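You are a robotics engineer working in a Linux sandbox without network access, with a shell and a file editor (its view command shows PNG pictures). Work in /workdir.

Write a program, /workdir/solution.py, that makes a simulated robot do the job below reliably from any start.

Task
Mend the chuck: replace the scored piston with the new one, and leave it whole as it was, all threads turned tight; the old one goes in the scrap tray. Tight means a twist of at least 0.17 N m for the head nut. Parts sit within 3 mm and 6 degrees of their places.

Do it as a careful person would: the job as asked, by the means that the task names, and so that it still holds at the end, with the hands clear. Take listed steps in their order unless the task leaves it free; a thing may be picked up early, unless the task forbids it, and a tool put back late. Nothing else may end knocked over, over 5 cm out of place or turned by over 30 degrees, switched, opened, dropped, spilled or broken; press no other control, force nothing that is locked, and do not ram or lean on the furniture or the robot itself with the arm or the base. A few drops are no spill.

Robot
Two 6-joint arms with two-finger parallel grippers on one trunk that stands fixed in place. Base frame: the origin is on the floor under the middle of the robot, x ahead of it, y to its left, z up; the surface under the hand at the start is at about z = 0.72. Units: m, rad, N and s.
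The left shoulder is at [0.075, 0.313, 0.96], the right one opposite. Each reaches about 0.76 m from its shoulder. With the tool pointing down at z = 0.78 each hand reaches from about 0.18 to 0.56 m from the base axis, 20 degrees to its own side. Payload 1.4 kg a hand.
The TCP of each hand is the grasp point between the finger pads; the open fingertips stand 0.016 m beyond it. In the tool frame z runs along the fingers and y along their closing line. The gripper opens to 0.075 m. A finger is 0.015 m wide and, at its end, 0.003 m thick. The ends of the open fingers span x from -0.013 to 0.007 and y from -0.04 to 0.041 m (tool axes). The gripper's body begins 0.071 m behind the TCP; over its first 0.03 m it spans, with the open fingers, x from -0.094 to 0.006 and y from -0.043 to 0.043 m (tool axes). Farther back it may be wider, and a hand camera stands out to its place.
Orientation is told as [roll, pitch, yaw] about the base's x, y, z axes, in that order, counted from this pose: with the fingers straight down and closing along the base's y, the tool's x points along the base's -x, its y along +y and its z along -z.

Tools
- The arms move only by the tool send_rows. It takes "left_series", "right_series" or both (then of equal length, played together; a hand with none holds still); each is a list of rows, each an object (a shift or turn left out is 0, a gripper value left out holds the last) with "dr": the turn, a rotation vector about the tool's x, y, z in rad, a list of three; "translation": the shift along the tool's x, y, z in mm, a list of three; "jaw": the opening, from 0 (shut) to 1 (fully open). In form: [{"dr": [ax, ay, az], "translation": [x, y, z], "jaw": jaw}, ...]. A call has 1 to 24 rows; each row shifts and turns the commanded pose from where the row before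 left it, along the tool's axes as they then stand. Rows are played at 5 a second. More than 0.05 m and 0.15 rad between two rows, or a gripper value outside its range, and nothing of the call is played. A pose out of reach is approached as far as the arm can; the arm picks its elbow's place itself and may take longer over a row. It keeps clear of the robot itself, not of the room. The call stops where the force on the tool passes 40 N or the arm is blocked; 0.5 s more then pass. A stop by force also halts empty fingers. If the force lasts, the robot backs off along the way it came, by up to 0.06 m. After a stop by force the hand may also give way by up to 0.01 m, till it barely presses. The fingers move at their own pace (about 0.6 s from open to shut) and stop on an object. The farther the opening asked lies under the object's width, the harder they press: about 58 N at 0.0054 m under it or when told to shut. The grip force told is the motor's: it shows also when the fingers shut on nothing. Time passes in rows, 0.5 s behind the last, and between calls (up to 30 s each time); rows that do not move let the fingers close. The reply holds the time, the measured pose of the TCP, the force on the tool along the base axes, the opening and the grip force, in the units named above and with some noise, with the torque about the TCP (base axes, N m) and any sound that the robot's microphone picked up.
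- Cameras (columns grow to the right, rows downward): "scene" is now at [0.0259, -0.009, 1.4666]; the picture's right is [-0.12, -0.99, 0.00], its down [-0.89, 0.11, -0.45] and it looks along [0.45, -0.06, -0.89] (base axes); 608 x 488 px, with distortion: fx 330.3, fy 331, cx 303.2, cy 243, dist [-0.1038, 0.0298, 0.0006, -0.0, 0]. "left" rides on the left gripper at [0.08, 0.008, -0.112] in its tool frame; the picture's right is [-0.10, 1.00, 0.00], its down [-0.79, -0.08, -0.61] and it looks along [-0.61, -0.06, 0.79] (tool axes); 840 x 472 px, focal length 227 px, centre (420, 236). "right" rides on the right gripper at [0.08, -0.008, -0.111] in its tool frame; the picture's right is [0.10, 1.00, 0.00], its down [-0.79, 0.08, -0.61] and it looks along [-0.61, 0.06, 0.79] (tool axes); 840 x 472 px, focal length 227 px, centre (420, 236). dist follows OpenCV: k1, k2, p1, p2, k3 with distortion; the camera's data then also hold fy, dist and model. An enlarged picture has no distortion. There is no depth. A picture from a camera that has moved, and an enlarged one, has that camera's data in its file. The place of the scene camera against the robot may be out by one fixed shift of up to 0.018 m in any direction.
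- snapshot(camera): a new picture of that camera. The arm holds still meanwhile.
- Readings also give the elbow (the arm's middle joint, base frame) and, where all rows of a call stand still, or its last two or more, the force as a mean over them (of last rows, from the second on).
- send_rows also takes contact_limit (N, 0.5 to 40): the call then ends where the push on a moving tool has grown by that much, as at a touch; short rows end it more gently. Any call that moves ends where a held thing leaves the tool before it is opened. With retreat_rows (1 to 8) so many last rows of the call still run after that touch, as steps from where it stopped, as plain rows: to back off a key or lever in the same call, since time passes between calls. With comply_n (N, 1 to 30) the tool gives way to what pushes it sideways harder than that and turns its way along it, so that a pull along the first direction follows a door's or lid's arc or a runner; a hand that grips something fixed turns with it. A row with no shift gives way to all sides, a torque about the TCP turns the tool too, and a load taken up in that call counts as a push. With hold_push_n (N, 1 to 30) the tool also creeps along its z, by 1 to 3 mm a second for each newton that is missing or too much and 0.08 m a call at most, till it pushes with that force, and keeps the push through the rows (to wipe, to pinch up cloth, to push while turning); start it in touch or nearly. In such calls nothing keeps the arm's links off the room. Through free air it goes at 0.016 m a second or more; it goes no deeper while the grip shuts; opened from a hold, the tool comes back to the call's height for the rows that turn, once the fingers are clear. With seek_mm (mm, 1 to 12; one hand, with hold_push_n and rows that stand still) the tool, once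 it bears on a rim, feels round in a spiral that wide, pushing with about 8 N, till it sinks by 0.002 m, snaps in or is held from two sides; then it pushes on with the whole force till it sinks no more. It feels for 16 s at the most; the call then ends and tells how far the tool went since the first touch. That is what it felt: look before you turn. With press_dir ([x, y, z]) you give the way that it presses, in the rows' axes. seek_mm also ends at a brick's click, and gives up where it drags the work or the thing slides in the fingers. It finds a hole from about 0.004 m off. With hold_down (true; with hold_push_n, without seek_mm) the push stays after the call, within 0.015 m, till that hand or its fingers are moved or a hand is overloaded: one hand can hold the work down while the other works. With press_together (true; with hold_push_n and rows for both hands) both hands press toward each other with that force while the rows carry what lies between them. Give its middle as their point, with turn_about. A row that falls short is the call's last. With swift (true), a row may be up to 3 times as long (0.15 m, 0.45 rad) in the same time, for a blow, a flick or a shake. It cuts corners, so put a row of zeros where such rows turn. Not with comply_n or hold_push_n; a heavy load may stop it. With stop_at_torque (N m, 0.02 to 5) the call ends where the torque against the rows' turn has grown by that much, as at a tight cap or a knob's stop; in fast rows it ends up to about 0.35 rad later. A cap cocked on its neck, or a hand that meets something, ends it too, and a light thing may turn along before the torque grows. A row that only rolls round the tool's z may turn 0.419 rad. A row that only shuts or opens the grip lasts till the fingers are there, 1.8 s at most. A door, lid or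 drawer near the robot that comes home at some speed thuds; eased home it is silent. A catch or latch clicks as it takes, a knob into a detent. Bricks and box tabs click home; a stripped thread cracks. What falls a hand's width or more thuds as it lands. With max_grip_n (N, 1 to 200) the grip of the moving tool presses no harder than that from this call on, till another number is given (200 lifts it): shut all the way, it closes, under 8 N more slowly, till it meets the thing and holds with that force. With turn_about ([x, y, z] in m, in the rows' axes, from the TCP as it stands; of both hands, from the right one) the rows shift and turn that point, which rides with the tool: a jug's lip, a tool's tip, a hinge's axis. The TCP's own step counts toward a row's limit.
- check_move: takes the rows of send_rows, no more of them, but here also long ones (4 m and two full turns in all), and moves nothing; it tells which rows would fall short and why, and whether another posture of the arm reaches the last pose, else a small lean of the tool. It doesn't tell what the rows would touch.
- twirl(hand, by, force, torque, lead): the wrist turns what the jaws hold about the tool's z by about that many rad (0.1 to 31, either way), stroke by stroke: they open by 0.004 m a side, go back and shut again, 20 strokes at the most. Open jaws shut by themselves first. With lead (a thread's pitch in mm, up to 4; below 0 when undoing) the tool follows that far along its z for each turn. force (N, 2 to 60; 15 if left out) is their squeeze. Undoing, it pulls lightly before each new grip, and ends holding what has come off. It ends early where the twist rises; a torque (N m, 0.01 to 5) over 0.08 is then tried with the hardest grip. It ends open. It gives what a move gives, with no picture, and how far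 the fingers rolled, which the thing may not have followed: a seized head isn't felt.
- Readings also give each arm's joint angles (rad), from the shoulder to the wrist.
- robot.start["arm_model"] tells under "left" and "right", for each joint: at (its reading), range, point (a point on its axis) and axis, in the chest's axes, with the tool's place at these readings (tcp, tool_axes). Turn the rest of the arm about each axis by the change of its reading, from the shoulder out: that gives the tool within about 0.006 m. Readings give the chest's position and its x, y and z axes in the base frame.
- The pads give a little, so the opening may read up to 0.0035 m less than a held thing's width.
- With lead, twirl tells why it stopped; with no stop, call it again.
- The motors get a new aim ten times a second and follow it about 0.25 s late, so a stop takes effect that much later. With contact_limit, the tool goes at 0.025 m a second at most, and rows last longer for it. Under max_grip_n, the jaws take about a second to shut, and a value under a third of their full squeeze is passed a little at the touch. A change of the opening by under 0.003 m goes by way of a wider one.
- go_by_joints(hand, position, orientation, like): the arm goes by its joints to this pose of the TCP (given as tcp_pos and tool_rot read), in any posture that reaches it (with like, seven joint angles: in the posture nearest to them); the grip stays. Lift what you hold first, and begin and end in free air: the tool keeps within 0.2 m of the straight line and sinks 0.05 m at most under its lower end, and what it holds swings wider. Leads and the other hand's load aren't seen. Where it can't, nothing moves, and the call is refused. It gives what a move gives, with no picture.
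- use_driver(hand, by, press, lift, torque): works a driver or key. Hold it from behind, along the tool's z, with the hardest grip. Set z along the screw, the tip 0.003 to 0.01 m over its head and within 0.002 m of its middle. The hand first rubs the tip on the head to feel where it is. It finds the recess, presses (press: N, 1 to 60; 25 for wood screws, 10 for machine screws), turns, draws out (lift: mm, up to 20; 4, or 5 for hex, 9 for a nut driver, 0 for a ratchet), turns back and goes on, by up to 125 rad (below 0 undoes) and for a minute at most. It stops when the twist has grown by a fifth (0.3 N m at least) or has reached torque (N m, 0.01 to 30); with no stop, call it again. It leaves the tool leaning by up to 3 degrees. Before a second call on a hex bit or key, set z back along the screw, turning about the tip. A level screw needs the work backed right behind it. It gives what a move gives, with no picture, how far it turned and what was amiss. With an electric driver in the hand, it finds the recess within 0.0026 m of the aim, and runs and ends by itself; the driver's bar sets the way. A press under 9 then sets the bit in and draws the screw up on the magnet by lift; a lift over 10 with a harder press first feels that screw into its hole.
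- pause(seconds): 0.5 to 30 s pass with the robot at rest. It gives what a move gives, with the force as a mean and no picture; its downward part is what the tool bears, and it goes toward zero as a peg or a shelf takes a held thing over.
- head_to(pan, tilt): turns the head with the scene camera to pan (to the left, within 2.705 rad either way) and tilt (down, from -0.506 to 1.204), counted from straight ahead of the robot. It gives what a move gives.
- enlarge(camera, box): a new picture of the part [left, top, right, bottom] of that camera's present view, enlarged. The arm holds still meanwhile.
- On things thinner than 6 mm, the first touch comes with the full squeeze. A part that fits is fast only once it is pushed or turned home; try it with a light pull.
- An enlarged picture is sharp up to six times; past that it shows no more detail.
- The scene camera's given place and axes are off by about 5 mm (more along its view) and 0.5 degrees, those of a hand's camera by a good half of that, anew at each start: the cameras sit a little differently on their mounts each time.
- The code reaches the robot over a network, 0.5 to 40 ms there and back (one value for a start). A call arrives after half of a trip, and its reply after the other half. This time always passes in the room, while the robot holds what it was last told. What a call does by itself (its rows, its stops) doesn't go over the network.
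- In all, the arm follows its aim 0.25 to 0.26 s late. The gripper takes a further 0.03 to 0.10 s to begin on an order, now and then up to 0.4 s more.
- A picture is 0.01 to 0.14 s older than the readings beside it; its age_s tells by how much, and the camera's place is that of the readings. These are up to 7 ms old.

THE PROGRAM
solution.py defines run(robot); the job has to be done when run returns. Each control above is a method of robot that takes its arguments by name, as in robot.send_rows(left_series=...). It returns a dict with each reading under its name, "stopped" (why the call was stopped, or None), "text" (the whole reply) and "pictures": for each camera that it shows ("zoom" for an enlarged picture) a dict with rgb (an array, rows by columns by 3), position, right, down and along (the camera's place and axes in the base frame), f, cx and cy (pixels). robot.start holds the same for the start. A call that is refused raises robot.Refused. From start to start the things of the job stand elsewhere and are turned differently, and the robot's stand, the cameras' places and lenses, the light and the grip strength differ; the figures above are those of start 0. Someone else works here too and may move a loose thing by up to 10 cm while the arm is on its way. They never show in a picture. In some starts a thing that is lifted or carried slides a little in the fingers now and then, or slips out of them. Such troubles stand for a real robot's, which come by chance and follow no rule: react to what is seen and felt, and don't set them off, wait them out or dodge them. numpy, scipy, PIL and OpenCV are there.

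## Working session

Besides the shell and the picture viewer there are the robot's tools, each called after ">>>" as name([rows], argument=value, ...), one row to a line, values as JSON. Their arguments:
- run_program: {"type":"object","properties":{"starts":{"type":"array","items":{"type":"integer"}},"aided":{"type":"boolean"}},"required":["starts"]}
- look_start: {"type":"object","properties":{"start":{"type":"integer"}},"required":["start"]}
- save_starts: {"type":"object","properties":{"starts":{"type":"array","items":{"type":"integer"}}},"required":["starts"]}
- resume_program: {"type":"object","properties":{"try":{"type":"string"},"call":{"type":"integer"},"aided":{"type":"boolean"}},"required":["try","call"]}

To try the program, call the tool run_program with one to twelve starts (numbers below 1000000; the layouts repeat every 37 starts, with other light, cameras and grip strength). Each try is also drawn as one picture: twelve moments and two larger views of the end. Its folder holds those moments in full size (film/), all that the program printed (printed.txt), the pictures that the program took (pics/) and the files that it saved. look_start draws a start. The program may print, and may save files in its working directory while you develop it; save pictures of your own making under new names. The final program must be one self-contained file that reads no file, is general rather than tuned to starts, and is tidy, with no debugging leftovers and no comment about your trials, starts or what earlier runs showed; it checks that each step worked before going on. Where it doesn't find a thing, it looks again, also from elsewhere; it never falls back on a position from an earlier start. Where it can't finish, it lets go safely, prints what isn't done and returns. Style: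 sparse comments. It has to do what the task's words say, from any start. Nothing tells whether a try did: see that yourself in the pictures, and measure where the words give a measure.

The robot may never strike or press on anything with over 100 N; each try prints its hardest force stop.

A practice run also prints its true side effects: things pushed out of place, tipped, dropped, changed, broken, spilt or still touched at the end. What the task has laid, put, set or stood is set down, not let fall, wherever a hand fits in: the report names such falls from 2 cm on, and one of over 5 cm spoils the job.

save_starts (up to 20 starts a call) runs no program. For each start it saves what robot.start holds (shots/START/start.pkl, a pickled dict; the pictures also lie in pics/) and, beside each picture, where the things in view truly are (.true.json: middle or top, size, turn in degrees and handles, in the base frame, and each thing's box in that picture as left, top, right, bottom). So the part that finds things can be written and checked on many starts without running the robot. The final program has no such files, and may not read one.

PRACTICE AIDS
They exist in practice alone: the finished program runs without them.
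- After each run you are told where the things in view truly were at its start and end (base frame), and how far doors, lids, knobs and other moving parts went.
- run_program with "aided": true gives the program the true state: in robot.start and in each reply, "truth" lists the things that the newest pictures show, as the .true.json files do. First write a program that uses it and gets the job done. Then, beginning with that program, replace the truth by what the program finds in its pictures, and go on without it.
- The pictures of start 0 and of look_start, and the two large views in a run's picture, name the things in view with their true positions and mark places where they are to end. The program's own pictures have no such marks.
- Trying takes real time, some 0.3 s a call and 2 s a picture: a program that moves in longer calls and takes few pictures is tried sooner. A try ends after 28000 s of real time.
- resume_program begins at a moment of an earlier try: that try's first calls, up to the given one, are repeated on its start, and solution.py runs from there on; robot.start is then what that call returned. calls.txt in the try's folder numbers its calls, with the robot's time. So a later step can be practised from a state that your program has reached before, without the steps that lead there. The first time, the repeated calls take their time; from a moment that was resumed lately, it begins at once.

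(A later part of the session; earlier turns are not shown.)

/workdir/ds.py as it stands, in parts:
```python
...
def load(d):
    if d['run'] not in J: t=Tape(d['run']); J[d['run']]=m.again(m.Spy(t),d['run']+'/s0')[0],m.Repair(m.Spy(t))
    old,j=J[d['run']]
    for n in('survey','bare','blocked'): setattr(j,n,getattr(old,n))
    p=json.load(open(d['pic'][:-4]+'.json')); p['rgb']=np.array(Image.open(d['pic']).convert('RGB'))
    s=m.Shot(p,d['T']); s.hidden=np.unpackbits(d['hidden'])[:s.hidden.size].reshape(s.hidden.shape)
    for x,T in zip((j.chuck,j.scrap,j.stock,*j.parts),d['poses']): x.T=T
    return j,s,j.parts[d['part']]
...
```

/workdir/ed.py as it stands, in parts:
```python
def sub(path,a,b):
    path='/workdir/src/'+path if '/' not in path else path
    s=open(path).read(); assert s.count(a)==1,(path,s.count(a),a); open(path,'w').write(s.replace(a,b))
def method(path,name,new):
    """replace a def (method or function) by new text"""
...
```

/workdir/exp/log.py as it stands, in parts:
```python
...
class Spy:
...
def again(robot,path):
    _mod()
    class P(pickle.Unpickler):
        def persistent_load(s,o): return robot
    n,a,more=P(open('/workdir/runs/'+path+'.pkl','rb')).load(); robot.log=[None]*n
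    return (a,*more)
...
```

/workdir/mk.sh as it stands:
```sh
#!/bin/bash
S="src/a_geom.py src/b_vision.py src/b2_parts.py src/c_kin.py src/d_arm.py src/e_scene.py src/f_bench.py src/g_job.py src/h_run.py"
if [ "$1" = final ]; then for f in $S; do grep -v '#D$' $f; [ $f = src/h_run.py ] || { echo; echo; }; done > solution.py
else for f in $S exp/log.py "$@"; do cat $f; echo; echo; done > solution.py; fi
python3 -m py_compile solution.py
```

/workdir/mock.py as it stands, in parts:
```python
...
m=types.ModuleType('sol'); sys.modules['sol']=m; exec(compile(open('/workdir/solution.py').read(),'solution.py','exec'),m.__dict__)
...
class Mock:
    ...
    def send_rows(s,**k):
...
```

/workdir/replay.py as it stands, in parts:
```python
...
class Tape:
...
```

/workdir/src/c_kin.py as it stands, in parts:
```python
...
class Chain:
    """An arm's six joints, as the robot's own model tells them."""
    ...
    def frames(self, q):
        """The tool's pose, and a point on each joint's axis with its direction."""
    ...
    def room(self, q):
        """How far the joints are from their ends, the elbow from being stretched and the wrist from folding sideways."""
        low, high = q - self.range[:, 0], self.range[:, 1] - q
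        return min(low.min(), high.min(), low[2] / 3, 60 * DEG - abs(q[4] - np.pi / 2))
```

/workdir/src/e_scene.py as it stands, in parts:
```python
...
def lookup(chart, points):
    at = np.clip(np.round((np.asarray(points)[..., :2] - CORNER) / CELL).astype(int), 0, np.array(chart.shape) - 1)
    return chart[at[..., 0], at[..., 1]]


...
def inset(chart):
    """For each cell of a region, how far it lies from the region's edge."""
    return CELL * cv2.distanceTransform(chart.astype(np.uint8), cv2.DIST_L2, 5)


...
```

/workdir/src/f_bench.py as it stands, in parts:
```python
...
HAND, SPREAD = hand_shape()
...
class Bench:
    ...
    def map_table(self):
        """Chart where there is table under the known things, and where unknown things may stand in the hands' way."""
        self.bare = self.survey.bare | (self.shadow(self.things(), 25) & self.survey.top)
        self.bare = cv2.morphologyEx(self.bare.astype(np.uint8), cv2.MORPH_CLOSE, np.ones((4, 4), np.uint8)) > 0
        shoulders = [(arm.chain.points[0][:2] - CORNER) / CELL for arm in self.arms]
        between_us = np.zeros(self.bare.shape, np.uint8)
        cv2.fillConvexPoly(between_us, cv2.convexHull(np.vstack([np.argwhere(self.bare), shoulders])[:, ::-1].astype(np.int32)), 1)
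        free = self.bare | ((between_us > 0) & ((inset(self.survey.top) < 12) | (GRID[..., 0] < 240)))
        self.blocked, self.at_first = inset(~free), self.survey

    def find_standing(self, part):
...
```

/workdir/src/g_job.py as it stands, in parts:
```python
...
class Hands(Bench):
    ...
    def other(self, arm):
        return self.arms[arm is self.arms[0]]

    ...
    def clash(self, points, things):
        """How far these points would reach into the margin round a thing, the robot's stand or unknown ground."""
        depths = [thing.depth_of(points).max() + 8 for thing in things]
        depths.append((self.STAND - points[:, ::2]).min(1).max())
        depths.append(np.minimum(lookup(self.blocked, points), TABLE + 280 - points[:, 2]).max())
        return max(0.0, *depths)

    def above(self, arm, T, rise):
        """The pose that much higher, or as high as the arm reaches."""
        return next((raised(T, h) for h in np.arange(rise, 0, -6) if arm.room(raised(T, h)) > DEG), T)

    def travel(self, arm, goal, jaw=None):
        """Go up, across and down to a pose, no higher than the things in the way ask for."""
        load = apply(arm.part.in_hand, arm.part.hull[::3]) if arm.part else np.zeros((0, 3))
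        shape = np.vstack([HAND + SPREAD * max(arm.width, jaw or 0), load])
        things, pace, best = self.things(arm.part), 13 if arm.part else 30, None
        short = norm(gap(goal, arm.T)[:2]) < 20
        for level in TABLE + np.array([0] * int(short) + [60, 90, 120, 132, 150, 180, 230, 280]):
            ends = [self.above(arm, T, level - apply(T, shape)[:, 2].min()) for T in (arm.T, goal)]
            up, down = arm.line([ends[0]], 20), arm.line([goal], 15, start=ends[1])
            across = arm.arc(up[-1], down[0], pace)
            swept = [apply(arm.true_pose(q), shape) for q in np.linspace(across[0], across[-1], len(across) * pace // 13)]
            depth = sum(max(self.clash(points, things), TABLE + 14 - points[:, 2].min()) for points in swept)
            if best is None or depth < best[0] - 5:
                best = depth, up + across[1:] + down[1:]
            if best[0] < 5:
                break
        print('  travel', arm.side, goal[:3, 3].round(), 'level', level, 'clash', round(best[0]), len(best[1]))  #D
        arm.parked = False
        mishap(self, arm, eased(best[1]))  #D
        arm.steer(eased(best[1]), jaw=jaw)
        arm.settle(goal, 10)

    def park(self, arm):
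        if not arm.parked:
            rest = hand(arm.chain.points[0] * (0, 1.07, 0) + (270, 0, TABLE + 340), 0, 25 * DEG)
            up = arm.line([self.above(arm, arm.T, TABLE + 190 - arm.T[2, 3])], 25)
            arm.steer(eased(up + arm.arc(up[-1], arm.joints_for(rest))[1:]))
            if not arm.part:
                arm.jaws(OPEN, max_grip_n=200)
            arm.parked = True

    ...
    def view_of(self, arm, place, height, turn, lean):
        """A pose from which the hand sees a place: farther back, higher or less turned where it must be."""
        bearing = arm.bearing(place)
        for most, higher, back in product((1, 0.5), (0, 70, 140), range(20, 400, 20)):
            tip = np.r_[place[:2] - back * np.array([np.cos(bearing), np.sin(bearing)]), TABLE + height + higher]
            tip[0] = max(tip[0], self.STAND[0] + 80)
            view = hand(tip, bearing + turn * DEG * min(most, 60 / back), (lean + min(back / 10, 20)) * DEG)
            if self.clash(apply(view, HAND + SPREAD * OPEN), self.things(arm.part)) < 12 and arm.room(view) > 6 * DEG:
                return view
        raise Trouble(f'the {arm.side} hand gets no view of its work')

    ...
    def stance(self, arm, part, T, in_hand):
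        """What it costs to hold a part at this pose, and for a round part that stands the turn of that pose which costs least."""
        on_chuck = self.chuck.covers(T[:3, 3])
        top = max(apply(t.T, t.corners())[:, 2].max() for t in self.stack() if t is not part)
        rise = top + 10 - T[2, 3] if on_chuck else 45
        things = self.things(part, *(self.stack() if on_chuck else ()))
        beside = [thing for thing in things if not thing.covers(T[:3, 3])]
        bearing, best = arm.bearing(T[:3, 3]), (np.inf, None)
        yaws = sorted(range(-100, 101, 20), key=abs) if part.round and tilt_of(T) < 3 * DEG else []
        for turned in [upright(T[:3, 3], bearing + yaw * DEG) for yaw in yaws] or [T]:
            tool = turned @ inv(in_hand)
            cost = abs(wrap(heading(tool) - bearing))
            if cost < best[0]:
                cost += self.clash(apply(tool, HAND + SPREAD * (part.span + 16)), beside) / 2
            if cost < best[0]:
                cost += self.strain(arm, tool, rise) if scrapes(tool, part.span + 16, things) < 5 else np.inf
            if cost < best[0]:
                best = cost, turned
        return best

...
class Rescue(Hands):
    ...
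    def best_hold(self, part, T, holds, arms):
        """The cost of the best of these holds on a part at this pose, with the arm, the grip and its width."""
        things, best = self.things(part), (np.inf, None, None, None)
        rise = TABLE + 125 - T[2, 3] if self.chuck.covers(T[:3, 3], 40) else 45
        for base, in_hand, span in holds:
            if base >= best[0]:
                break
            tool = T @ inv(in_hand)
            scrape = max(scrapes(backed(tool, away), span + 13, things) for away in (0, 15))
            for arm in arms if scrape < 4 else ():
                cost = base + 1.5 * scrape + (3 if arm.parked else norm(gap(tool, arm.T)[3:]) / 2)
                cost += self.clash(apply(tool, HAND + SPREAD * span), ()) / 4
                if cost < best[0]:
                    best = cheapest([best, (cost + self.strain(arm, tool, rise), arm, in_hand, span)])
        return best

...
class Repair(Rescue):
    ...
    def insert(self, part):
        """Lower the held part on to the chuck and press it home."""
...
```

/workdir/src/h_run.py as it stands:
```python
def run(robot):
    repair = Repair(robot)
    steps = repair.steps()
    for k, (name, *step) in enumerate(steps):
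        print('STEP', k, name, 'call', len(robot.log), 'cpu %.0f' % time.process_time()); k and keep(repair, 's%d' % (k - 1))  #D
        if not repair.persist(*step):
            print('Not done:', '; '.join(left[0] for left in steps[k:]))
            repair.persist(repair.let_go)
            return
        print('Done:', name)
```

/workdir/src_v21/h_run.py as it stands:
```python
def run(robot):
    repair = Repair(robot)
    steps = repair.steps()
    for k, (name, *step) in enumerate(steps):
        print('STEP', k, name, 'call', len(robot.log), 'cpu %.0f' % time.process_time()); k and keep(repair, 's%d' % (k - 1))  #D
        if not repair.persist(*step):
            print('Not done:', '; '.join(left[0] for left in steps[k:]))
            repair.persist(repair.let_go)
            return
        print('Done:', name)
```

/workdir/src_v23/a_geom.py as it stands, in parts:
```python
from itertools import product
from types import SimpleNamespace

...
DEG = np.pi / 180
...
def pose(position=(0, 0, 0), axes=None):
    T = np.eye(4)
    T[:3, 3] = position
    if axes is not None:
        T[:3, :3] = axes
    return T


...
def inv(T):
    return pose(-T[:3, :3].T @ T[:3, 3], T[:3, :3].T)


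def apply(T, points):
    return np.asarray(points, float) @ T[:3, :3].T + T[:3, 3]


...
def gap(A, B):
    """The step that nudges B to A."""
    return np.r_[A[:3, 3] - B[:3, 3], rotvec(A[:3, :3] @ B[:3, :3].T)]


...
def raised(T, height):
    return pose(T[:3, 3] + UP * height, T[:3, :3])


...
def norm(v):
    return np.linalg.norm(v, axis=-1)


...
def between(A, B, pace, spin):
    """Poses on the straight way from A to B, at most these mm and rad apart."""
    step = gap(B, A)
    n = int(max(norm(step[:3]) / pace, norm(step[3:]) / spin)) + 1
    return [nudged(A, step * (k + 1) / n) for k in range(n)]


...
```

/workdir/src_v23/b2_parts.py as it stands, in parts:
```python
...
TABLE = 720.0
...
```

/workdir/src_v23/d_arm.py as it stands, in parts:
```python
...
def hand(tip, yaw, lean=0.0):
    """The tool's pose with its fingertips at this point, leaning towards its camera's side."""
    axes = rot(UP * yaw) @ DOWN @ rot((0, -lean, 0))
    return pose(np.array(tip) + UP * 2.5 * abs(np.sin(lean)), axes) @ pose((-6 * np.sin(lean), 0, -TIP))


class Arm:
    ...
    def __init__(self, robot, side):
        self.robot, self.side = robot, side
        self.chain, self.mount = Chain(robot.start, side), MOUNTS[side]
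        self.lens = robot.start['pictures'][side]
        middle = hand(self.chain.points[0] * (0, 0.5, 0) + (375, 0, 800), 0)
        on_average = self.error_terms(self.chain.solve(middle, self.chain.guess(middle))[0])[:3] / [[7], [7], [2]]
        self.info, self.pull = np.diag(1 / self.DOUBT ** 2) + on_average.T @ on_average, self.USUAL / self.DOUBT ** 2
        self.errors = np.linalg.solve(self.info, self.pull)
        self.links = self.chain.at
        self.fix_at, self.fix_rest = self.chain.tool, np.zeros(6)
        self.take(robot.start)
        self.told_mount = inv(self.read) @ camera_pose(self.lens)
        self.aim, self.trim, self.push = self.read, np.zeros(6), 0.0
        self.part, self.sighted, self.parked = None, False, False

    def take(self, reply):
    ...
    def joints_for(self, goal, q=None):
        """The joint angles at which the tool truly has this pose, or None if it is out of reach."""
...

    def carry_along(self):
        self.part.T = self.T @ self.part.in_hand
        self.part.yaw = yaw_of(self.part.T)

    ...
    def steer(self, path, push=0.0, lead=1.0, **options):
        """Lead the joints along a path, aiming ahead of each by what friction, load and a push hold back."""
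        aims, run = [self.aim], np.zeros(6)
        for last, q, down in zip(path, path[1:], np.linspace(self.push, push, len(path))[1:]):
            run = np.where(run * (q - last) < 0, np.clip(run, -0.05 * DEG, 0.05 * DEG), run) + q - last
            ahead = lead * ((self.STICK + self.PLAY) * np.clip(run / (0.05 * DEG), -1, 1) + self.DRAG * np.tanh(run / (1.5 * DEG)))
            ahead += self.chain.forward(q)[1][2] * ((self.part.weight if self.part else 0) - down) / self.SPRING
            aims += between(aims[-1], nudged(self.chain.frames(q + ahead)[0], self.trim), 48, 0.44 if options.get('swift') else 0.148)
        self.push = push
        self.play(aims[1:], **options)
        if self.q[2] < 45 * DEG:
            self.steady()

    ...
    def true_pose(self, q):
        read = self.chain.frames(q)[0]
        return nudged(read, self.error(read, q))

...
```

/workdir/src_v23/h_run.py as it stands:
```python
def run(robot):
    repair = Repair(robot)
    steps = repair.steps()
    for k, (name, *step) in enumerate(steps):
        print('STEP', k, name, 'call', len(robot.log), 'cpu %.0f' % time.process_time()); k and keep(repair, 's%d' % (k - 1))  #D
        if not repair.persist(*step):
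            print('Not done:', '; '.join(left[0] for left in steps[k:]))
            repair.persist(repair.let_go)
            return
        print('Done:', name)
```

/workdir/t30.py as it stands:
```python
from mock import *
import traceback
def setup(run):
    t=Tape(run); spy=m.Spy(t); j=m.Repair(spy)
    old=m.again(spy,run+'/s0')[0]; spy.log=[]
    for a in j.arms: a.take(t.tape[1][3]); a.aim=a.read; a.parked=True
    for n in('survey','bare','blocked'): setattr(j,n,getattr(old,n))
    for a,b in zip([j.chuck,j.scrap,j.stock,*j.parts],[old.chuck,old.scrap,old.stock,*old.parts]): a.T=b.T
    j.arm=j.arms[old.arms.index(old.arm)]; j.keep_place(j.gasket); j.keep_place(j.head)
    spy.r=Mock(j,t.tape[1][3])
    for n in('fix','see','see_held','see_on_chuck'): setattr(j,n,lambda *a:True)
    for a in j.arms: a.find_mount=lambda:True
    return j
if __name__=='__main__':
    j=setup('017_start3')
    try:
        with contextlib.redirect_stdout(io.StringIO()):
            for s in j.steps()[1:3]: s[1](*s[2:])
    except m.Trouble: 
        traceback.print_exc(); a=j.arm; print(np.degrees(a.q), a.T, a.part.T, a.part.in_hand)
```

```bash
cd /workdir && python3 - <<'E'
import pickle,numpy as np
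from scipy.spatial.transform import Rotation
np.set_printoptions(precision=1,suppress=True,linewidth=200)
DOWN=np.diag([-1.,1,-1])
L=pickle.load(open('runs/024_start18/log.pkl','rb')); S=pickle.load(open('runs/024_start18/start.pkl','rb'))
def P(r):
    T=np.eye(4); T[:3,3]=np.array(r['left_tcp_pos'])*1000; T[:3,:3]=Rotation.from_euler('xyz',r['left_tool_rot']).as_matrix()@DOWN; return T
aim=P(S)
for l in L:
    if l[1]=='send_rows' and 'left_series' in l[2]:
        for r in l[2]['left_series']:
            D=np.eye(4); D[:3,3]=r['translation']; D[:3,:3]=Rotation.from_rotvec(r.get('dr',[0,0,0])).as_matrix(); aim=aim@D
        T=P(l[3])
        if l[3]['stopped']: aim=T
        if 375<l[0]<412 or 505<l[0]<530: print(l[0],len(l[2]['left_series']),T[:3,3],'read-aim',T[:3,3]-aim[:3,3],Rotation.from_matrix(T[:3,:3]@aim[:3,:3].T).as_rotvec(degrees=True),l[3]['left_force'],'q3 %.0f'%np.degrees(l[3]['left_joint angles'][3]),bool(l[3]['stopped']))
E
```

```text
378 16 [581.8 304.  884.1] read-aim [-0.6 -1.2 -1.3] [0.5 0.4 0.2] [-2.8, -0.1, -0.6] q3 35 False
379 1 [581.8 304.  884.1] read-aim [-0.6 -1.2 -1.3] [0.5 0.4 0.2] [-3.5, -0.4, -0.5] q3 35 False
382 24 [583.3 292.5 890.8] read-aim [0.8 2.4 2.4] [-0.3  0.   0. ] [11.5, -1.6, 1.0] q3 34 False
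383 4 [587.9 292.8 890.8] read-aim [-0.   0.8  1.1] [-0.1  0.4 -0.3] [-4.7, 1.3, -0.3] q3 34 False
384 1 [587.9 292.8 890.8] read-aim [-0.   0.8  1.1] [-0.1  0.4 -0.3] [-4.5, 0.7, -1.8] q3 34 False
386 1 [587.9 292.8 890.8] read-aim [-0.   0.8  1.1] [-0.1  0.4 -0.3] [-5.1, 0.1, -2.0] q3 34 False
389 24 [602.6 291.2 945.4] read-aim [0. 0. 0.] [0. 0. 0.] [1.2, 0.1, 1.2] q3 22 True
390 4 [600.7 291.1 945. ] read-aim [-1.9 -0.1 -0.4] [-0.1  0.4 -0. ] [1.6, 0.8, 0.5] q3 22 False
391 17 [ 268.8  326.6 1092.1] read-aim [-2.2  1.5 10.9] [ 0.4  1.6 -0.1] [3.4, 2.1, 6.2] q3 97 False
392 1 [ 268.6  326.8 1092. ] read-aim [-2.4  1.7 10.8] [0.2 1.6 0. ] [2.7, 0.3, 4.8] q3 97 False
393 24 [472.4 180.1 867.9] read-aim [-12.1   2.1   2.3] [-0.2  2.2  0.4] [-1.3, 1.0, 0.9] q3 86 False
394 1 [472.4 180.1 867.9] read-aim [-12.1   2.1   2.3] [-0.2  2.2  0.4] [-1.3, 0.2, 0.5] q3 86 False
395 2 [473.4 182.6 866.1] read-aim [-11.7   0.4   0.5] [-0.1  2.3 -0.1] [-2.1, 0.1, -0.5] q3 86 False
397 1 [473.3 182.5 866.2] read-aim [-11.8   0.3   0.6] [-0.1  2.2 -0.1] [-2.1, 0.4, -0.2] q3 86 False
399 3 [473.7 182.1 844.6] read-aim [-12.1   0.7   1.9] [-0.3  2.  -0.4] [1.5, -0.2, 1.0] q3 89 False
400 1 [478.9 178.8 846. ] read-aim [-12.8  -0.1   0.5] [-0.3  2.2 -0.3] [-9.6, 3.4, -0.2] q3 88 False
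401 1 [478.4 180.2 846.4] read-aim [-12.4  -1.6   1.1] [-0.2  2.2 -0.4] [4.6, -1.6, -0.5] q3 88 False
402 1 [479.1 180.3 846. ] read-aim [-11.3  -1.2   2. ] [-0.3  2.  -0.4] [0.4, 0.7, 0.1] q3 88 False
403 1 [478.2 181.4 844.9] read-aim [-13.1   0.2  -2.3] [-0.3  2.3 -0.2] [3.7, -1.6, -1.1] q3 89 False
404 1 [480.9 181.3 846.9] read-aim [-11.    0.1   1.1] [-0.3  1.9 -0.2] [1.0, -1.4, 0.0] q3 88 False
405 1 [479.5 179.8 846.7] read-aim [-11.3   0.9  -1.5] [-0.2  2.1 -0. ] [1.4, -0.8, -0.2] q3 88 False
406 1 [479.  179.2 846.3] read-aim [-12.2   0.5   0.9] [ 0.1  1.9 -0.3] [-8.9, 5.8, -0.4] q3 88 False
407 1 [481.5 178.1 846.8] read-aim [-9.7 -0.6  1.4] [-0.3  1.5 -0.3] [1.5, -1.2, 1.9] q3 88 False
408 11 [485.4 181.9 849.2] read-aim [ -9.9   2.2 -10.1] [ 0.1  2.5 -0.2] [-1.5, 1.4, -3.6] q3 87 False
409 1 [486.5 181.3 853. ] read-aim [-8.8  1.6 -6.3] [ 0.2  1.8 -0.3] [2.2, -0.3, -1.7] q3 87 False
410 11 [478.4 180.8 845.7] read-aim [-13.1   0.2  -2.6] [ 0.2  2.4 -0.2] [6.8, -4.6, -0.9] q3 89 False
411 1 [478.3 179.3 846.6] read-aim [-12.8   1.2   1.2] [-0.1  2.1 -0.2] [4.1, -1.8, 0.5] q3 88 False
506 1 [479.9 225.5 814.7] read-aim [-12.8  -0.7   3.5] [-0.2  1.7 -0.2] [-1.8, 0.2, 0.5] q3 86 False
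507 1 [479.9 225.5 814.8] read-aim [-12.8  -0.8   3.8] [-0.2  1.7 -0.2] [0.2, 0.1, 0.6] q3 86 False
508 1 [478.8 225.1 813.3] read-aim [-13.7  -0.5   2.5] [-0.2  1.8 -0.2] [-0.5, 0.6, 1.7] q3 86 False
509 1 [478.8 225.6 813.4] read-aim [-13.8  -0.7   2.5] [-0.2  1.8 -0.2] [1.5, -0.9, 1.3] q3 86 False
510 1 [478.8 225.6 813.4] read-aim [-13.8  -0.9   2.4] [-0.3  1.8 -0.2] [-0.1, -0.4, 0.6] q3 86 False
511 1 [478.8 225.6 813.4] read-aim [-13.8  -1.    2.4] [-0.3  1.8 -0.2] [0.4, -0.4, 0.4] q3 86 False
512 1 [481.7 226.1 813.5] read-aim [-10.9  -0.5   2.5] [-0.   1.3 -0.3] [-2.3, -0.1, -0.4] q3 86 False
513 4 [481.1 225.3 817.8] read-aim [-12.8   0.6 -15.2] [ 0.   2.6 -0.2] [2.9, -1.3, -6.2] q3 85 False
514 5 [480.6 224.2 818.4] read-aim [-12.8   1.5 -26.7] [ 0.1  2.6 -0.1] [-2.1, 2.1, -12.4] q3 85 False
515 10 [481.2 224.3 822.5] read-aim [-12.7  -1.2 -41.1] [-0.4  3.4 -0.2] [-3.1, 2.6, -19.2] q3 84 False
516 4 [481.3 224.5 822.2] read-aim [-12.4  -1.  -41.6] [-0.8  3.5 -0.5] [-4.3, 2.1, -17.0] q3 84 False
517 4 [481.3 224.2 822.8] read-aim [-12.3  -0.8 -45.1] [-0.9  3.5 -0.4] [-8.3, 3.3, -21.1] q3 84 False
518 4 [481.2 224.8 823. ] read-aim [-12.6  -1.9 -48.8] [-1.   3.6 -0.5] [-4.4, 1.6, -22.5] q3 84 False
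519 4 [481.3 224.1 822.9] read-aim [-12.1  -0.9 -50.4] [-1.   4.  -0.2] [-8.6, 2.9, -23.3] q3 83 False
520 4 [481.6 224.  823.1] read-aim [-11.7  -1.1 -50.2] [-1.   4.  -0.2] [-2.6, 1.3, -22.1] q3 83 False
521 9 [481.5 223.7 819. ] read-aim [-0.1 -0.3 -4.1] [-0.3 -0.1 -0.1] [10.4, -2.0, -1.2] q3 83 False
522 24 [483.4 239.1 819.9] read-aim [0. 0. 0.] [0. 0. 0.] [-3.5, 0.2, -2.7] q3 88 True
523 4 [483.2 238.9 819.9] read-aim [-0.2 -0.2  0. ] [0.2 0.  0. ] [1.5, 0.6, -1.8] q3 88 False
524 1 [480.7 246.  821.4] read-aim [-2.7  6.9  1.5] [1.7 2.5 9. ] [-0.8, 0.0, 1.0] q3 87 False
525 16 [469.  233.7 885.6] read-aim [4.2 7.1 6. ] [ 2.1  1.6 10.2] [-3.8, 1.3, -0.3] q3 69 False
528 21 [485.4 235.3 852.2] read-aim [ 1.7 14.1  1.1] [ 2.9  2.8 10.9] [2.8, -0.3, 0.8] q3 74 False
529 2 [485.2 236.  852.5] read-aim [ 1.4 14.4  1.3] [ 2.6  2.8 10.9] [7.8, -3.3, -0.5] q3 74 False
```

```bash
cd /workdir && cat > exp/e14.py <<'E'
def exp(robot):
    def P(r): return pose(np.array(r['left_tcp_pos'])*1000,Rotation.from_euler('xyz',r['left_tool_rot']).as_matrix()@DOWN)
    r=robot.start; aim=[P(r)]
    def mv(tag,d):
        goal=pose(d)@aim[0]; rows=[]
        for T in between(aim[0],goal,15,.1):
            s=inv(aim[0])@T; rows.append({'translation':s[:3,3].tolist()}); aim[0]=T
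        r=robot.send_rows(left_series=rows+[{'translation':[0,0,0]}]*2); print(tag,gap(P(r),aim[0])/U,r['left_force']); return r
    print(r['text'][-300:])
    mv('zero',(0,0,0)); mv('1mm',(-1,0,0)); mv('10mm',(-10,0,0)); mv('30',(-30,0,0)); r=mv('100',(-100,0,0))
    r2=robot.go_by_joints(hand='left',position=r['left_tcp_pos'],orientation=r['left_tool_rot'],like=r['left_joint angles']); aim[0]=P(r)
    print('gbj',r2['t']-r['t'],gap(P(r2),aim[0])/U)
    mv('zero',(0,0,0)); mv('10mm',(-10,0,0)); mv('100',(-100,0,50)); mv('100',(0,-200,0)); mv('100',(100,200,-50))
E
./mk.sh exp/e14.py; head -3 runs/024_start18/calls.txt; sed -n 389,391p runs/024_start18/calls.txt | cut -c1-200; grep -l go_by_joints exp/*.py
```

```text
1 2.6 s send_rows
2 3.4 s send_rows
3 6.7 s send_rows
389 1065.0 s send_rows
390 1066.4 s send_rows
391 1070.5 s send_rows
exp/e14.py
```

>>> resume_program(try="024_start18", call=389)

```text
start 18: the program ran to its end; ended at 1086 s after 11 calls; force stops 1, the hardest at 40 N; side effects: service nut on the floor; picture: runs/025_start18/film.png
truly, at the start (base frame, m): new piston middle [0.443, -0.093, 0.742], turned 167.0 degrees; head gasket middle [0.485, 0.228, 0.788], turned -90.0 degrees; jaw head middle [0.485, 0.228, 0.808], turned -90.0 degrees; head nut middle [0.485, 0.273, 0.826], turned -90.0 degrees; head nut middle [0.485, 0.183, 0.826], turned -90.0 degrees; scrap tray top [0.565, -0.222, 0.724], turned -90.0 degrees; blue piston tray middle [0.415, -0.222, 0.725], turned -90.0 degrees; scrap tray middle [0.565, -0.222, 0.732], turned -90.0 degrees
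truly, at the end (base frame, m): new piston middle [0.443, -0.093, 0.742], turned 167.0 degrees; head gasket middle [0.485, 0.228, 0.788], turned -90.0 degrees; jaw head middle [0.485, 0.228, 0.808], turned -90.0 degrees; head nut middle [0.123, 0.304, 0.013], turned -127.0 degrees; head nut middle [0.485, 0.183, 0.826], turned -90.0 degrees; scrap tray top [0.565, -0.222, 0.724], turned -90.0 degrees; leaflet middle [0.731, 0.107, 0.853], turned -88.0 degrees; blue piston tray middle [0.415, -0.222, 0.725], turned -90.0 degrees; spray bottle middle [0.6, 0.65, 1.035], turned -20.0 degrees; spray bottle trigger middle [0.566, 0.662, 1.125], turned to -0.0 degrees (shut 0.0, open 20.0)
truly, parts that move: spray bottle trigger turns from 0 (shut) to 20 (open) degrees: -0 at the start, -0 to -0 on the way, -0 at the end
DONE [] 0 troubles
```

```bash
cd /workdir && cut -c1-220 runs/025_start18/out.txt
```

```text
axes: [[1.0, 0.0001, 0.0], [-0.0001, 1.0, 0.0001], [0.0, -0.0001, 1.0]]
head pan, tilt: [0.042, 1.014]
stops so far: 1, the hardest at 40 N
stopped in row 12 (left hand): the force on the tool passed its limit at 40 N (the readings are from after the stop); the commanded pose is now the measured one
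   # 1 send_rows 1066.2 ['stops so far: 1, the hardest at 40 N']
zero [-1.8   0.   -0.3  -0.06  0.45 -0.02] [2.9, -0.4, 1.2]
   # 2 send_rows 1067.3 ['stops so far: 1, the hardest at 40 N']
1mm [-10.7    0.5  -12.9   -0.03   3.67  -0.07] [10.0, -0.1, 2.0]
   # 3 send_rows 1068.5 ['stops so far: 1, the hardest at 40 N']
10mm [-10.9    0.3   -9.4    0.04   3.58  -0.07] [13.5, -0.8, 4.7]
   # 4 send_rows 1070.0 ['stops so far: 1, the hardest at 40 N']
30 [-7.8   1.2  -3.1  -0.05  2.2  -0.12] [8.4, -0.4, 3.6]
   # 5 send_rows 1072.4 ['stops so far: 1, the hardest at 40 N']
100 [-8.1   1.5  -0.5  -0.12  2.77 -0.07] [3.2, 0.3, 0.6]
   # 6 go_by_joints 1073.1 ['stops so far: 1, the hardest at 40 N']
gbj 0.6999999999998181 [-0.5   0.3  -0.5  -0.03  0.05  0.  ]
   # 7 send_rows 1074.3 ['stops so far: 1, the hardest at 40 N']
zero [-0.5   0.4  -0.4  -0.03  0.05  0.  ] [-0.5, 0.9, -0.3]
   # 8 send_rows 1075.4 ['stops so far: 1, the hardest at 40 N']
10mm [-1.1   0.6  -2.3   0.09  0.62  0.05] [1.8, -0.1, 0.8]
   # 9 send_rows 1078.0 ['stops so far: 1, the hardest at 40 N']
100 [ 3.2  -0.3   0.6  -0.16 -0.25 -0.1 ] [2.6, 1.1, 0.6]
   # 10 send_rows 1081.7 ['stops so far: 1, the hardest at 40 N']
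100 [ 0.    1.1   1.2  -0.45 -0.1  -0.11] [-1.2, 1.5, -1.7]
   # 11 send_rows 1085.9 ['stops so far: 1, the hardest at 40 N']
100 [-2.6   0.3   0.9   0.34  0.16  0.09] [-2.4, -0.7, -1.3]
```

```bash
cd /workdir && cat > t53.py <<'E'
from t30 import *
import pickle,glob,re
np.set_printoptions(precision=0,suppress=True,linewidth=200)
for d in sorted(glob.glob('runs/017_*')+glob.glob('runs/020_*')+glob.glob('runs/024_*')):
    run=d[5:]
    if not os.path.exists(d+'/s0.pkl'): continue
    t=Tape(run); spy=m.Spy(t); j=m.again(spy,run+'/s0')[0]
    bl=cv2.morphologyEx((j.blocked>0).astype(np.uint8),cv2.MORPH_OPEN,np.ones((5,5),np.uint8))>0
    signed=inset(bl)-inset(~bl)
    steps=[(int(x[2]),x[1]) for x in re.findall(r'STEP (\d+) (.*) call (\d+)',open(d+'/out.txt').read())]
    L=pickle.load(open('runs/%s/log.pkl'%run,'rb')); R=[]
    for l in L[40:]:
        if l and l[1]=='send_rows':
            side='left' if 'left_series' in l[2] else 'right'; r=l[3]; a=j.arms[side=='right']; o=j.other(a)
            q=np.array(r[side+'_joint angles'])[Chain.JOINTS]
            T,P,A=a.chain.frames(q); g=np.minimum(lookup(signed,P[3:])+60,1000-P[3:,2])
            R.append((g.max(),l[0],*P[3:][g.argmax()],*T[:3,3]))
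    R=np.array(R); w=R[R[:,0].argmax()]
    if w[0]>0: print(run,w,[s for n,s in steps if n<=w[1]][-1:])
E
python3 t53.py
```

```text
017_start20 [ 18. 316. 534. 222. 919. 485. 239. 742.] ["put_on ['guide bush']"]
017_start23 [ 16. 288. 620. 333. 908. 576. 248. 759.] ["take_off ['gasket']"]
020_start29 [ 19. 358. 531. 325. 928. 459. 294. 761.] ["put_on ['head nut']"]
020_start30 [ 10. 183. 529. 177. 929. 484. 198. 754.] ["take_off ['guide bush']"]
020_start35 [ 40. 151. 574. 214. 912. 483. 202. 752.] ["take_off ['head nut']"]
024_start0 [ 48. 475. 588. 159. 896. 526.  49. 774.] ['take off the guide bush']
024_start1 [   3.  438.  475. -278.  954.  429. -282.  776.] ['take off the jaw head']
024_start12 [  4. 394. 607. 369. 861. 564. 235. 753.] ['take off the head nut']
024_start3 [ 32. 623. 536. 498. 949. 492. 347. 856.] ['fit the new piston']
024_start31 [ 12. 907. 368. 481. 925. 308. 413. 764.] ['scrap the scored piston']
024_start34 [ 36. 325. 503. 508. 945. 384. 447. 816.] ['take off the head nut']
024_start36 [  8. 118. 388. 466. 906. 405. 341. 782.] ['take off the head nut']
024_start5 [ 42. 171. 490. 443. 829. 434. 360. 733.] ['take off the head nut']
```

```bash
cd /workdir && cp -r src src_v24 && python3 - <<'E'
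exec(open('ed.py').read())
sub('c_kin.py',"low[2] / 3, 60 * DEG","low[2] / 3, low[2] - 9 * DEG, 60 * DEG")
sub('d_arm.py',"""        self.part, self.sighted, self.parked = None, False, False
""","""        self.rest = hand(self.chain.points[0] * (0, 1.07, 0) + (270, 0, TABLE + 340), 0, 25 * DEG)
        self.part, self.sighted, self.parked, self.adrift = None, False, False, False
""")
sub('d_arm.py',"""                self.aim, self.trim, self.push = self.read, np.zeros(6), 0.0
            if self.part""","""                self.aim, self.trim, self.push, self.adrift = self.read, np.zeros(6), 0.0, True
            if self.part""")
sub('d_arm.py',"""    def carry_along(self):""","""    def aim_anew(self):
        \"\"\"A stop leaves the robot's aim somewhere near the reading; this puts it right there.\"\"\"
        turn = Rotation.from_matrix(self.read[:3, :3] @ DOWN).as_euler('xyz')
        with suppress(self.robot.Refused):
            self.robot.go_by_joints(hand=self.side, position=(self.read[:3, 3] / 1000).tolist(), orientation=turn.tolist(),
                                    like=np.insert(self.q, 2, 0).tolist())
            self.aim, self.trim, self.adrift = self.read, np.zeros(6), False

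    def carry_along(self):""")
sub('d_arm.py',"""        aims, run = [self.aim], np.zeros(6)
""","""        if self.adrift:
            self.aim_anew()
        aims, run = [self.aim], np.zeros(6)
""")
sub('a_geom.py',"from itertools import product\n","from contextlib import suppress\nfrom itertools import product\n")
sub('f_bench.py',"""        self.blocked, self.at_first = inset(~free), self.survey
""","""        free = cv2.morphologyEx(free.astype(np.uint8), cv2.MORPH_CLOSE, np.ones((5, 5), np.uint8)) > 0
        self.blocked, self.at_first = inset(~free) - inset(free), self.survey
""")
sub('g_job.py',"""    def above(self, arm, T, rise):""","""    def crowding(self, arm, q):
        \"\"\"How far in this posture the wrist comes too near to unknown ground, or the robot to itself.\"\"\"
        tool, joints, _ = arm.chain.frames(q)
        wrist, points = joints[3:], apply(tool, HAND)
        itself = max(155 - norm(wrist - self.other(arm).rest[:3, 3]).min(), 100 - norm(points - joints[1]).min(),
                     (self.STAND - points[:, ::2]).min(1).max() - 7)
        return max(0.0, 3 * itself, *np.minimum(lookup(self.blocked, wrist) + 60, TABLE + 280 - wrist[:, 2]))

    def above(self, arm, T, rise):""")
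sub('g_job.py',"""            swept = [apply(arm.true_pose(q), shape) for q in np.linspace(across[0], across[-1], len(across) * pace // 13)]
            depth = sum(max(self.clash(points, things), TABLE + 14 - points[:, 2].min()) for points in swept)
""","""            swept = [(q, apply(arm.true_pose(q), shape)) for q in np.linspace(across[0], across[-1], len(across) * pace // 13)]
            depth = sum(max(self.clash(points, things), TABLE + 14 - points[:, 2].min()) + self.crowding(arm, q) / 3 for q, points in swept)
""")
sub('g_job.py',"""            rest = hand(arm.chain.points[0] * (0, 1.07, 0) + (270, 0, TABLE + 340), 0, 25 * DEG)
""","")
sub('g_job.py',"arm.joints_for(rest)","arm.joints_for(arm.rest)")
sub('g_job.py',"< 12 and arm.room(view) > 6 * DEG:","< 12 and self.strain(arm, view) < 0.7:")
method('g_job.py','strain','''
    def strain(self, arm, *poses):
        """A cost for how near, at these poses, the joints come to their ends and the arm to what is round it."""
        cost, q = 0.0, None
        for T in poses:
            q = arm.joints_for(T, q)
            if q is None:
                return np.inf
            room, crowding = arm.chain.room(q) / DEG, self.crowding(arm, q)
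            cost = max(cost, max(0, 8 - room) ** 2 / 6 + crowding ** 2 / 15 if room > 1 and crowding < 45 else np.inf)
        return cost
''')
sub('g_job.py',"cost += self.strain(arm, tool, rise) if","cost += self.strain(arm, raised(tool, rise), tool) if")
sub('g_job.py',"cost + self.strain(arm, tool, rise), arm","cost + self.strain(arm, raised(tool, rise), tool), arm")
E
grep -n "strain" src/*.py; python3 rs.py 024_start22 0 2000 INSPECT weigh | grep -n -A14 "INJECT.*bush" | head -60;  python3 rs.py 024_start22 0 2000 | grep -A3 "FOUND.*bush" | head -30
```

```text
src/g_job.py:78:            if self.clash(apply(view, HAND + SPREAD * OPEN), self.things(arm.part)) < 12 and self.strain(arm, view) < 0.7:
src/g_job.py:102:    def strain(self, arm, *poses):
src/g_job.py:128:                cost += self.strain(arm, raised(tool, rise), tool) if scrapes(tool, part.span + 16, things) < 5 else np.inf
src/g_job.py:323:                    best = cheapest([best, (cost + self.strain(arm, raised(tool, rise), tool), arm, in_hand, span)])
208:INJECT 596 guide bush [357.7 169.0 796.6 ]
209-Trouble: the guide bush has slipped.
210- true [316, 164, 727] y-73 t180
211-weigh 0.67 [312.7 160.4 723.2 ] tilt 180 ['0.73 144', '0.69 144', '0.71 144']
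212-weigh 0.66 [315.0 164.5 723.1] tilt 180 ['0.72 144', '0.70 144', '0.71 144']
213-weigh 0.66 [314.7 161.7 723.7] tilt 180 ['0.73 144', '0.69 144', '0.71 144']
214-weigh 0.60 [312.9 162.7 727.4] tilt 179 ['0.72 144', '0.68 144', '0.71 144']
215-weigh 0.61 [312.9 162.7 727.4] tilt 179 ['0.72 144', '0.68 144', '0.71 144']
216-weigh 0.60 [312.9 162.7 727.4] tilt 179 ['0.72 144', '0.68 144', '0.71 144']
217-INSPECT 621 1 [312. 156. 720.] 0.67 cpu 553
218-weigh 0.11 [374.3 31.5 730.8] tilt 42 ['0.21 134', '0.01 103', '0.12 124']
219-weigh 0.11 [367.5 28.5 726.8] tilt 49 ['0.31 96', '0.00 82', '0.20 119']
220-weigh 0.17 [386.2 61.4 740.2] tilt 64 ['0.23 52', '0.18 118', '0.19 51']
221-weigh 0.11 [361.0 54.4 760.0] tilt 108 ['0.08 148', '0.40 74', '0.02 143']
222-weigh 0.14 [392.5 64.7 732.9] tilt 91 ['0.12 40', '0.31 117', '0.01 33']
FOUND 652 guide bush [312.7 160.4 723.2 ] 179.7
 true 
GRAB guide bush cost 11.9 left 26.0 z axis [-0. -0. -1.] y axis [ 0.68 0.74 -0. ] lay 24
GRAB guide bush cost 10.4 left 26.0 z axis [ 0.01 0.02 -1. ] y axis [0.61 0.79 0.02] lay 24
--
FOUND 725 guide bush [368.7 361.8 719.8] 0.3258178904954618
GRAB guide bush cost 1.8 left 26.0 z axis [ 0. -0. -1.] y axis [-0.56 0.83 -0. ] lay 0
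GRAB guide bush cost 0.6 left 26.0 z axis [ 0. 0. -1.] y axis [-0.64 0.77 0. ] lay 0
LAY guide bush 0 cpu 597
FOUND 794 guide bush [369.3 359.9 720.5] 0.20271502521511497
GRAB guide bush cost 1.3 left 26.0 z axis [ 0. -0. -1.] y axis [-0.12 0.99 -0. ] lay 0
GRAB guide bush cost 0.6 left 26.0 z axis [ 0. -0.01 -1. ] y axis [-0.07 1. -0.01] lay 0
LAY guide bush 0 cpu 620
FOUND 866 guide bush [368.9 359.9 720.6] 0.19408314259015877
GRAB guide bush cost 1.2 left 26.0 z axis [ 0. -0. -1.] y axis [-0.39 0.92 -0. ] lay 0
GRAB guide bush cost 0.6 left 26.0 z axis [-0. -0. -1.] y axis [-0.42 0.91 -0. ] lay 0
LAY guide bush 0 cpu 646
FOUND 937 guide bush [368.5 360.5 720.6] 0.1775626220710162
GRAB guide bush cost 1.1 left 26.0 z axis [ 0. -0. -1.] y axis [-0.28 0.96 -0. ] lay 0
GRAB guide bush cost 0.5 left 26.0 z axis [ 0. 0. -1.] y axis [-0.29 0.96 -0. ] lay 0
LAY guide bush 0 cpu 673
FOUND 1005 guide bush [368.3 362.2 719.6] 0.3549828838845572
GRAB guide bush cost 1.8 left 26.0 z axis [ 0. -0. -1.] y axis [-0.6 0.8 -0. ] lay 0
GRAB guide bush cost 0.6 left 26.0 z axis [-0. 0. -1.] y axis [-0.66 0.75 -0. ] lay 0
Trouble: the guide bush does not come to stand.
--
FOUND 1072 guide bush [370.0 360.3 720.5] 0.18936555935758712
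 true 
GRAB guide bush cost 1.2 left 26.0 z axis [ 0. -0. -1.] y axis [-0.39 0.92 -0. ] lay 0
GRAB guide bush cost 0.6 left 26.0 z axis [ 0. -0.01 -1. ] y axis [-0.27 0.96 -0.01] lay 0
```

```bash
cd /workdir && cat src/b_vision.py | sed -n 100,280p; cat ds.py | head -40
```

```text
def is_round(solids):
    return not any(solid.corners.any() for solid in solids)


class Shot:
    """A picture without distortion; T is the camera's pose in the frame that things are told in."""

    def __init__(self, picture, T=None):
        self.rgb = np.asarray(picture['rgb'], np.uint8)
        self.f, self.centre = float(picture['f']), np.array([picture['cx'], picture['cy']]) - 0.5
        self.T = camera_pose(picture) if T is None else T
        self.size = np.array(self.rgb.shape[1::-1])
        self.smooth = cv2.GaussianBlur(self.rgb.astype(np.float32), (0, 0), 0.7)
        self.tone = tone(self.smooth)
        self.hidden, self.softened = np.zeros(self.rgb.shape[:2], np.uint8), {}

    def soft(self, sigma):
        if sigma not in self.softened:
            self.softened[sigma] = cv2.GaussianBlur(self.tone, (0, 0), sigma)
        return self.softened[sigma]

    def project(self, points):
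        p = apply(inv(self.T), points)
        return self.centre + self.f * p[..., :2] / np.maximum(p[..., 2:], 1.0)

    def rays(self, pixels):
        flat = (np.asarray(pixels, float) - self.centre) / self.f
        return np.concatenate([flat, np.ones(flat.shape[:-1] + (1,))], -1) @ self.T[:3, :3].T

    def on_level(self, pixels, z):
        rays = self.rays(pixels)
        return self.T[:3, 3] + rays * (z - self.T[2, 3]) / rays[..., 2:]

    def shows(self, pixels, border=4):
        inside = np.all((pixels > border) & (pixels < self.size - 1 - border), -1)
        at = np.clip(np.nan_to_num(pixels), 0, self.size - 1).astype(int)
        return inside & (self.hidden[at[..., 1], at[..., 0]] == 0)


def camera_pose(picture):
    axes = Rotation.from_matrix(np.array([picture['right'], picture['down'], picture['along']], float).T)
    return pose(np.array(picture['position']) * 1000, axes.as_matrix())


def sample(image, pixels):
    pixels = np.ascontiguousarray(pixels, np.float32)
    return cv2.remap(image, pixels, None, cv2.INTER_LINEAR, borderMode=cv2.BORDER_REPLICATE)


def cast(shot, bodies, pixels):
    """For each pixel the depth, a number for the face that it shows, and that face's row of LOOKS."""
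    rays = shot.rays(pixels)
    depth = np.full(len(rays), 1e6)
    face, look = np.full(len(rays), -2), np.zeros(len(rays), int)
    count = 0
    for solids, T in bodies:
        eye, local = apply(inv(T), shot.T[:3, 3]), rays @ T[:3, :3]
        for solid in solids:
            t, side = solid.hit(eye, local)
            nearer = t < depth
            depth[nearer] = t[nearer]
            face[nearer] = 2 * count + side[nearer]
            look[nearer] = 2 * STUFF_ROW[solid.stuff] + side[nearer]
            count += 1
    return depth, face, look


class Outline:
    """The edge points of a body that a shot should show, each with the step in tone expected across it."""

    def __init__(self, shot, solids, T, others=()):
        eye = apply(inv(T), shot.T[:3, 3])
        found = [solid.edges(eye) for solid in solids]
        points, along = np.vstack([e[0] for e in found]), np.vstack([e[1] for e in found])
        owner = np.repeat(np.arange(len(solids)), [len(e[0]) for e in found])
        pixels = shot.project(apply(T, points))
        tangent = shot.project(apply(T, points + 0.1 * along)) - pixels
        depth = apply(inv(shot.T) @ T, points)[:, 2]
        scale = shot.f / np.maximum(depth, 1.0)
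        keep = shot.shows(pixels) & (depth > 20) & (norm(tangent) > 0.025 * scale)
        normal = tangent[:, ::-1] * (1, -1) / np.maximum(norm(tangent), 1e-9)[:, None]
        points, owner, pixels, normal, depth, scale = (v[keep] for v in (points, owner, pixels, normal, depth, scale))
        aside = normal * np.maximum(0.4 * scale, 1.5)[:, None]
        deep, face, look = (v.reshape(2, -1) for v in cast(shot, [(solids, T), *others], np.vstack([pixels + aside, pixels - aside])))
        own = face // 2 == owner
        flush = (look[0] == look[1]) & (abs(deep[0] - deep[1]) < 2)
        keep = ~flush & (face[0] != face[1]) & np.any(own & (abs(deep - depth) < 5), 0) & np.all(own | (deep > depth - 2.5), 0)
        self.points, self.owner, self.pixels, self.normal = points[keep], owner[keep], pixels[keep], normal[keep]
        self.look = look[:, keep]
        floor = cast(shot, others, shot.project(apply(T, [(10 * a, 10 * b, 0) for a, b in SIGNS])))[2]
        plus, minus = (LOOKS + np.outer(SHINE, TINTS[floor].mean(0)))[self.look]
        self.step = plus[:, :3] - minus[:, :3]
        self.spread = np.sqrt(plus[:, 3:] ** 2 + minus[:, 3:] ** 2 + (0.35 * self.step) ** 2)

    def likeness(self, steps, faint=0.09):
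        """How well measured steps (points x places x 3) suit each edge point, from 0 to 1."""
        power = (steps * steps).sum(-1)
        misfit = (((steps - 0.85 * self.step[:, None]) / self.spread[:, None]) ** 2).sum(-1)
        return power ** 2 / (power ** 2 + faint ** 4) / (1 + misfit / 5) ** 2

    def candidates(self, shot, reach):
        """Offsets along each normal at which the picture has an edge, and their likeness."""
        t = np.arange(-reach - 4, reach + 5)
        line = self.pixels[:, None] + t[None, :, None] * self.normal[:, None]
        tangent = (self.normal[:, ::-1] * (1, -1))[:, None]
        colours = sum(sample(shot.smooth, line + k * tangent) for k in (-1.5, 0, 1.5)) / 3
        slope, profile = norm((colours[:, 4:-2] - colours[:, 2:-4]) @ MIX), tone(colours)
        steps = (profile[:, 6:-2] + profile[:, 7:-1] - profile[:, 2:-6] - profile[:, 1:-7]) / 2
        left, mid, right = slope[:, :-2], slope[:, 1:-1], slope[:, 2:]
        peak = (mid > left) & (mid >= right) & shot.shows(line[:, 4:-4])
        offset = t[4:-4] + np.where(peak, 0.5 * (left - right) / np.minimum(left - 2 * mid + right, -1e-6), 0)
        return offset, self.likeness(steps) * peak * mid ** 2 / (mid ** 2 + 3.5 ** 2)

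    def scan(self, shot, reach, stride):
        """Mean likeness for each shift of the whole outline on a grid: the shifts and their scores."""
        grid = np.arange(-(reach // stride), reach // stride + 1) * stride
        shifts = np.stack(np.meshgrid(grid, grid), -1).reshape(-1, 2).astype(np.float32)
        shifts = shifts[norm(shifts) <= reach]
        soft = shot.soft(0.4 * stride)
        at = self.pixels.astype(np.float32)[:, None] + shifts
        aside = (self.normal * (1.5 + 0.5 * stride)).astype(np.float32)[:, None]
        return shifts, self.likeness(sample(soft, at + aside) - sample(soft, at - aside)).mean(0)


def stiffness(shift, turn):
    """Information matrix of a pose known to within these mm and degrees (one value or one per axis)."""
    return np.diag(1 / np.r_[np.ones(3) * shift, np.ones(3) * turn * DEG] ** 2)


class Fit:
    """Pose T of a body, drawn from a guess onto the edges in one or more shots."""

    def __init__(self, shots, solids, guess, prior, others=(), search=0.0, slack=1.5, trace=Outline):
        self.T, self.score, self.count, self.info = guess, 0.0, 0, np.zeros((6, 6))
        scale = [s.f / max(apply(inv(s.T), guess[:3, 3])[2], 50.0) for s in shots]
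        if trace is Outline and is_round(solids) and abs(guess[2, 2]) > 0.95:
            prior = prior + 1e9 * np.outer(*[np.r_[0, 0, 0, guess[:3, 2]]] * 2)
        if search:
            self.slide(shots[0], trace(shots[0], solids, guess, others), search * scale[0], prior)
        for wide in (slack, slack / 2.5, 0.0):
            self.outlines = [trace(s, solids, self.T, others) for s in shots]
            self.count = sum(len(o.points) for o in self.outlines)
            if self.count < 12:
                self.score = 0.0
                return
            seen = [(s, o, max(wide * k, 1.3)) for s, o, k in zip(shots, self.outlines, scale) if len(o.points)]
            found = [o.candidates(s, int(2.5 * blur + 2)) for s, o, blur in seen]
            for shrink in (1, 1, 0.85, 0.7, 0.6, 0.6):
                self.info, pull, total = np.zeros((6, 6)), np.zeros(6), 0.0
                for (s, o, blur), (offset, like) in zip(seen, found):
                    J, moved = self.linear(s, o)
                    miss = offset - moved[:, None]
                    w = like * np.exp(-0.5 * (miss / max(blur * shrink, 1.1)) ** 2)
                    o.miss = (w * miss).sum(1) / (w.sum(1) + 1e-9)
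                    o.weight = w.sum(1) / (w.sum(1) + 0.15)
                    self.info += J.T @ (J * o.weight[:, None]) / blur ** 2
                    pull += J.T @ (o.weight * o.miss) / blur ** 2
                    total += o.weight.sum()
                self.T = nudged(self.T, np.linalg.solve(self.info + prior, pull + prior @ gap(guess, self.T)))
            self.score = total / self.count

    @property
    def merit(self):
        """The score, less where little of the body shows."""
        return self.score * self.count / (self.count + 10)

    def linear(self, shot, outline):
        """How far each edge point moves along its normal for a nudge of the body, and how far it has."""
        world = apply(self.T, outline.points)
        p = apply(inv(shot.T), world)
        n = outline.normal
        g = np.c_[n, -(n * p[:, :2]).sum(1) / p[:, 2]] * (shot.f / p[:, 2:]) @ shot.T[:3, :3].T
        return np.c_[g, np.cross(world - self.T[:3, 3], g)], ((shot.project(world) - outline.pixels) * n).sum(1)

    def slide(self, shot, outline, reach, prior):
        if len(outline.points) >= 12:
            shifts, scores = outline.scan(shot, reach, max(2, int(reach / 14)))
            best = shifts[np.argmax(scores * (1 - 0.15 * (norm(shifts) / reach) ** 2))]
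            J = self.linear(shot, outline)[0][:, :3]
            step = np.linalg.solve(J.T @ J / len(J) + prior[:3, :3], J.T @ (outline.normal @ best) / len(J))
            self.T = nudged(self.T, np.r_[step, 0, 0, 0])
from mock import *
D=sum([pickle.load(open(f,'rb')) for f in sorted(glob.glob('/tmp/set_*.pkl'))],[])
J={}
def load(d):
    if d['run'] not in J: t=Tape(d['run']); J[d['run']]=m.again(m.Spy(t),d['run']+'/s0')[0],m.Repair(m.Spy(t))
    old,j=J[d['run']]
    for n in('survey','bare','blocked'): setattr(j,n,getattr(old,n))
    p=json.load(open(d['pic'][:-4]+'.json')); p['rgb']=np.array(Image.open(d['pic']).convert('RGB'))
    s=m.Shot(p,d['T']); s.hidden=np.unpackbits(d['hidden'])[:s.hidden.size].reshape(s.hidden.shape)
    for x,T in zip((j.chuck,j.scrap,j.stock,*j.parts),d['poses']): x.T=T
    return j,s,j.parts[d['part']]
def get(run,n): return next(d for d in D if d['run'].endswith('start%s'%run) and d['n']==n)
def sheet(ims,cols,path='/tmp/m.png'):
    h,w=max(i.shape[0] for i in ims),max(i.shape[1] for i in ims); S=np.zeros((h*((len(ims)-1)//cols+1),w*cols,3),np.uint8)
    for k,i in enumerate(ims): S[k//cols*h:k//cols*h+i.shape[0],k%cols*w:k%cols*w+i.shape[1]]=i
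    Image.fromarray(S).save(path)
```

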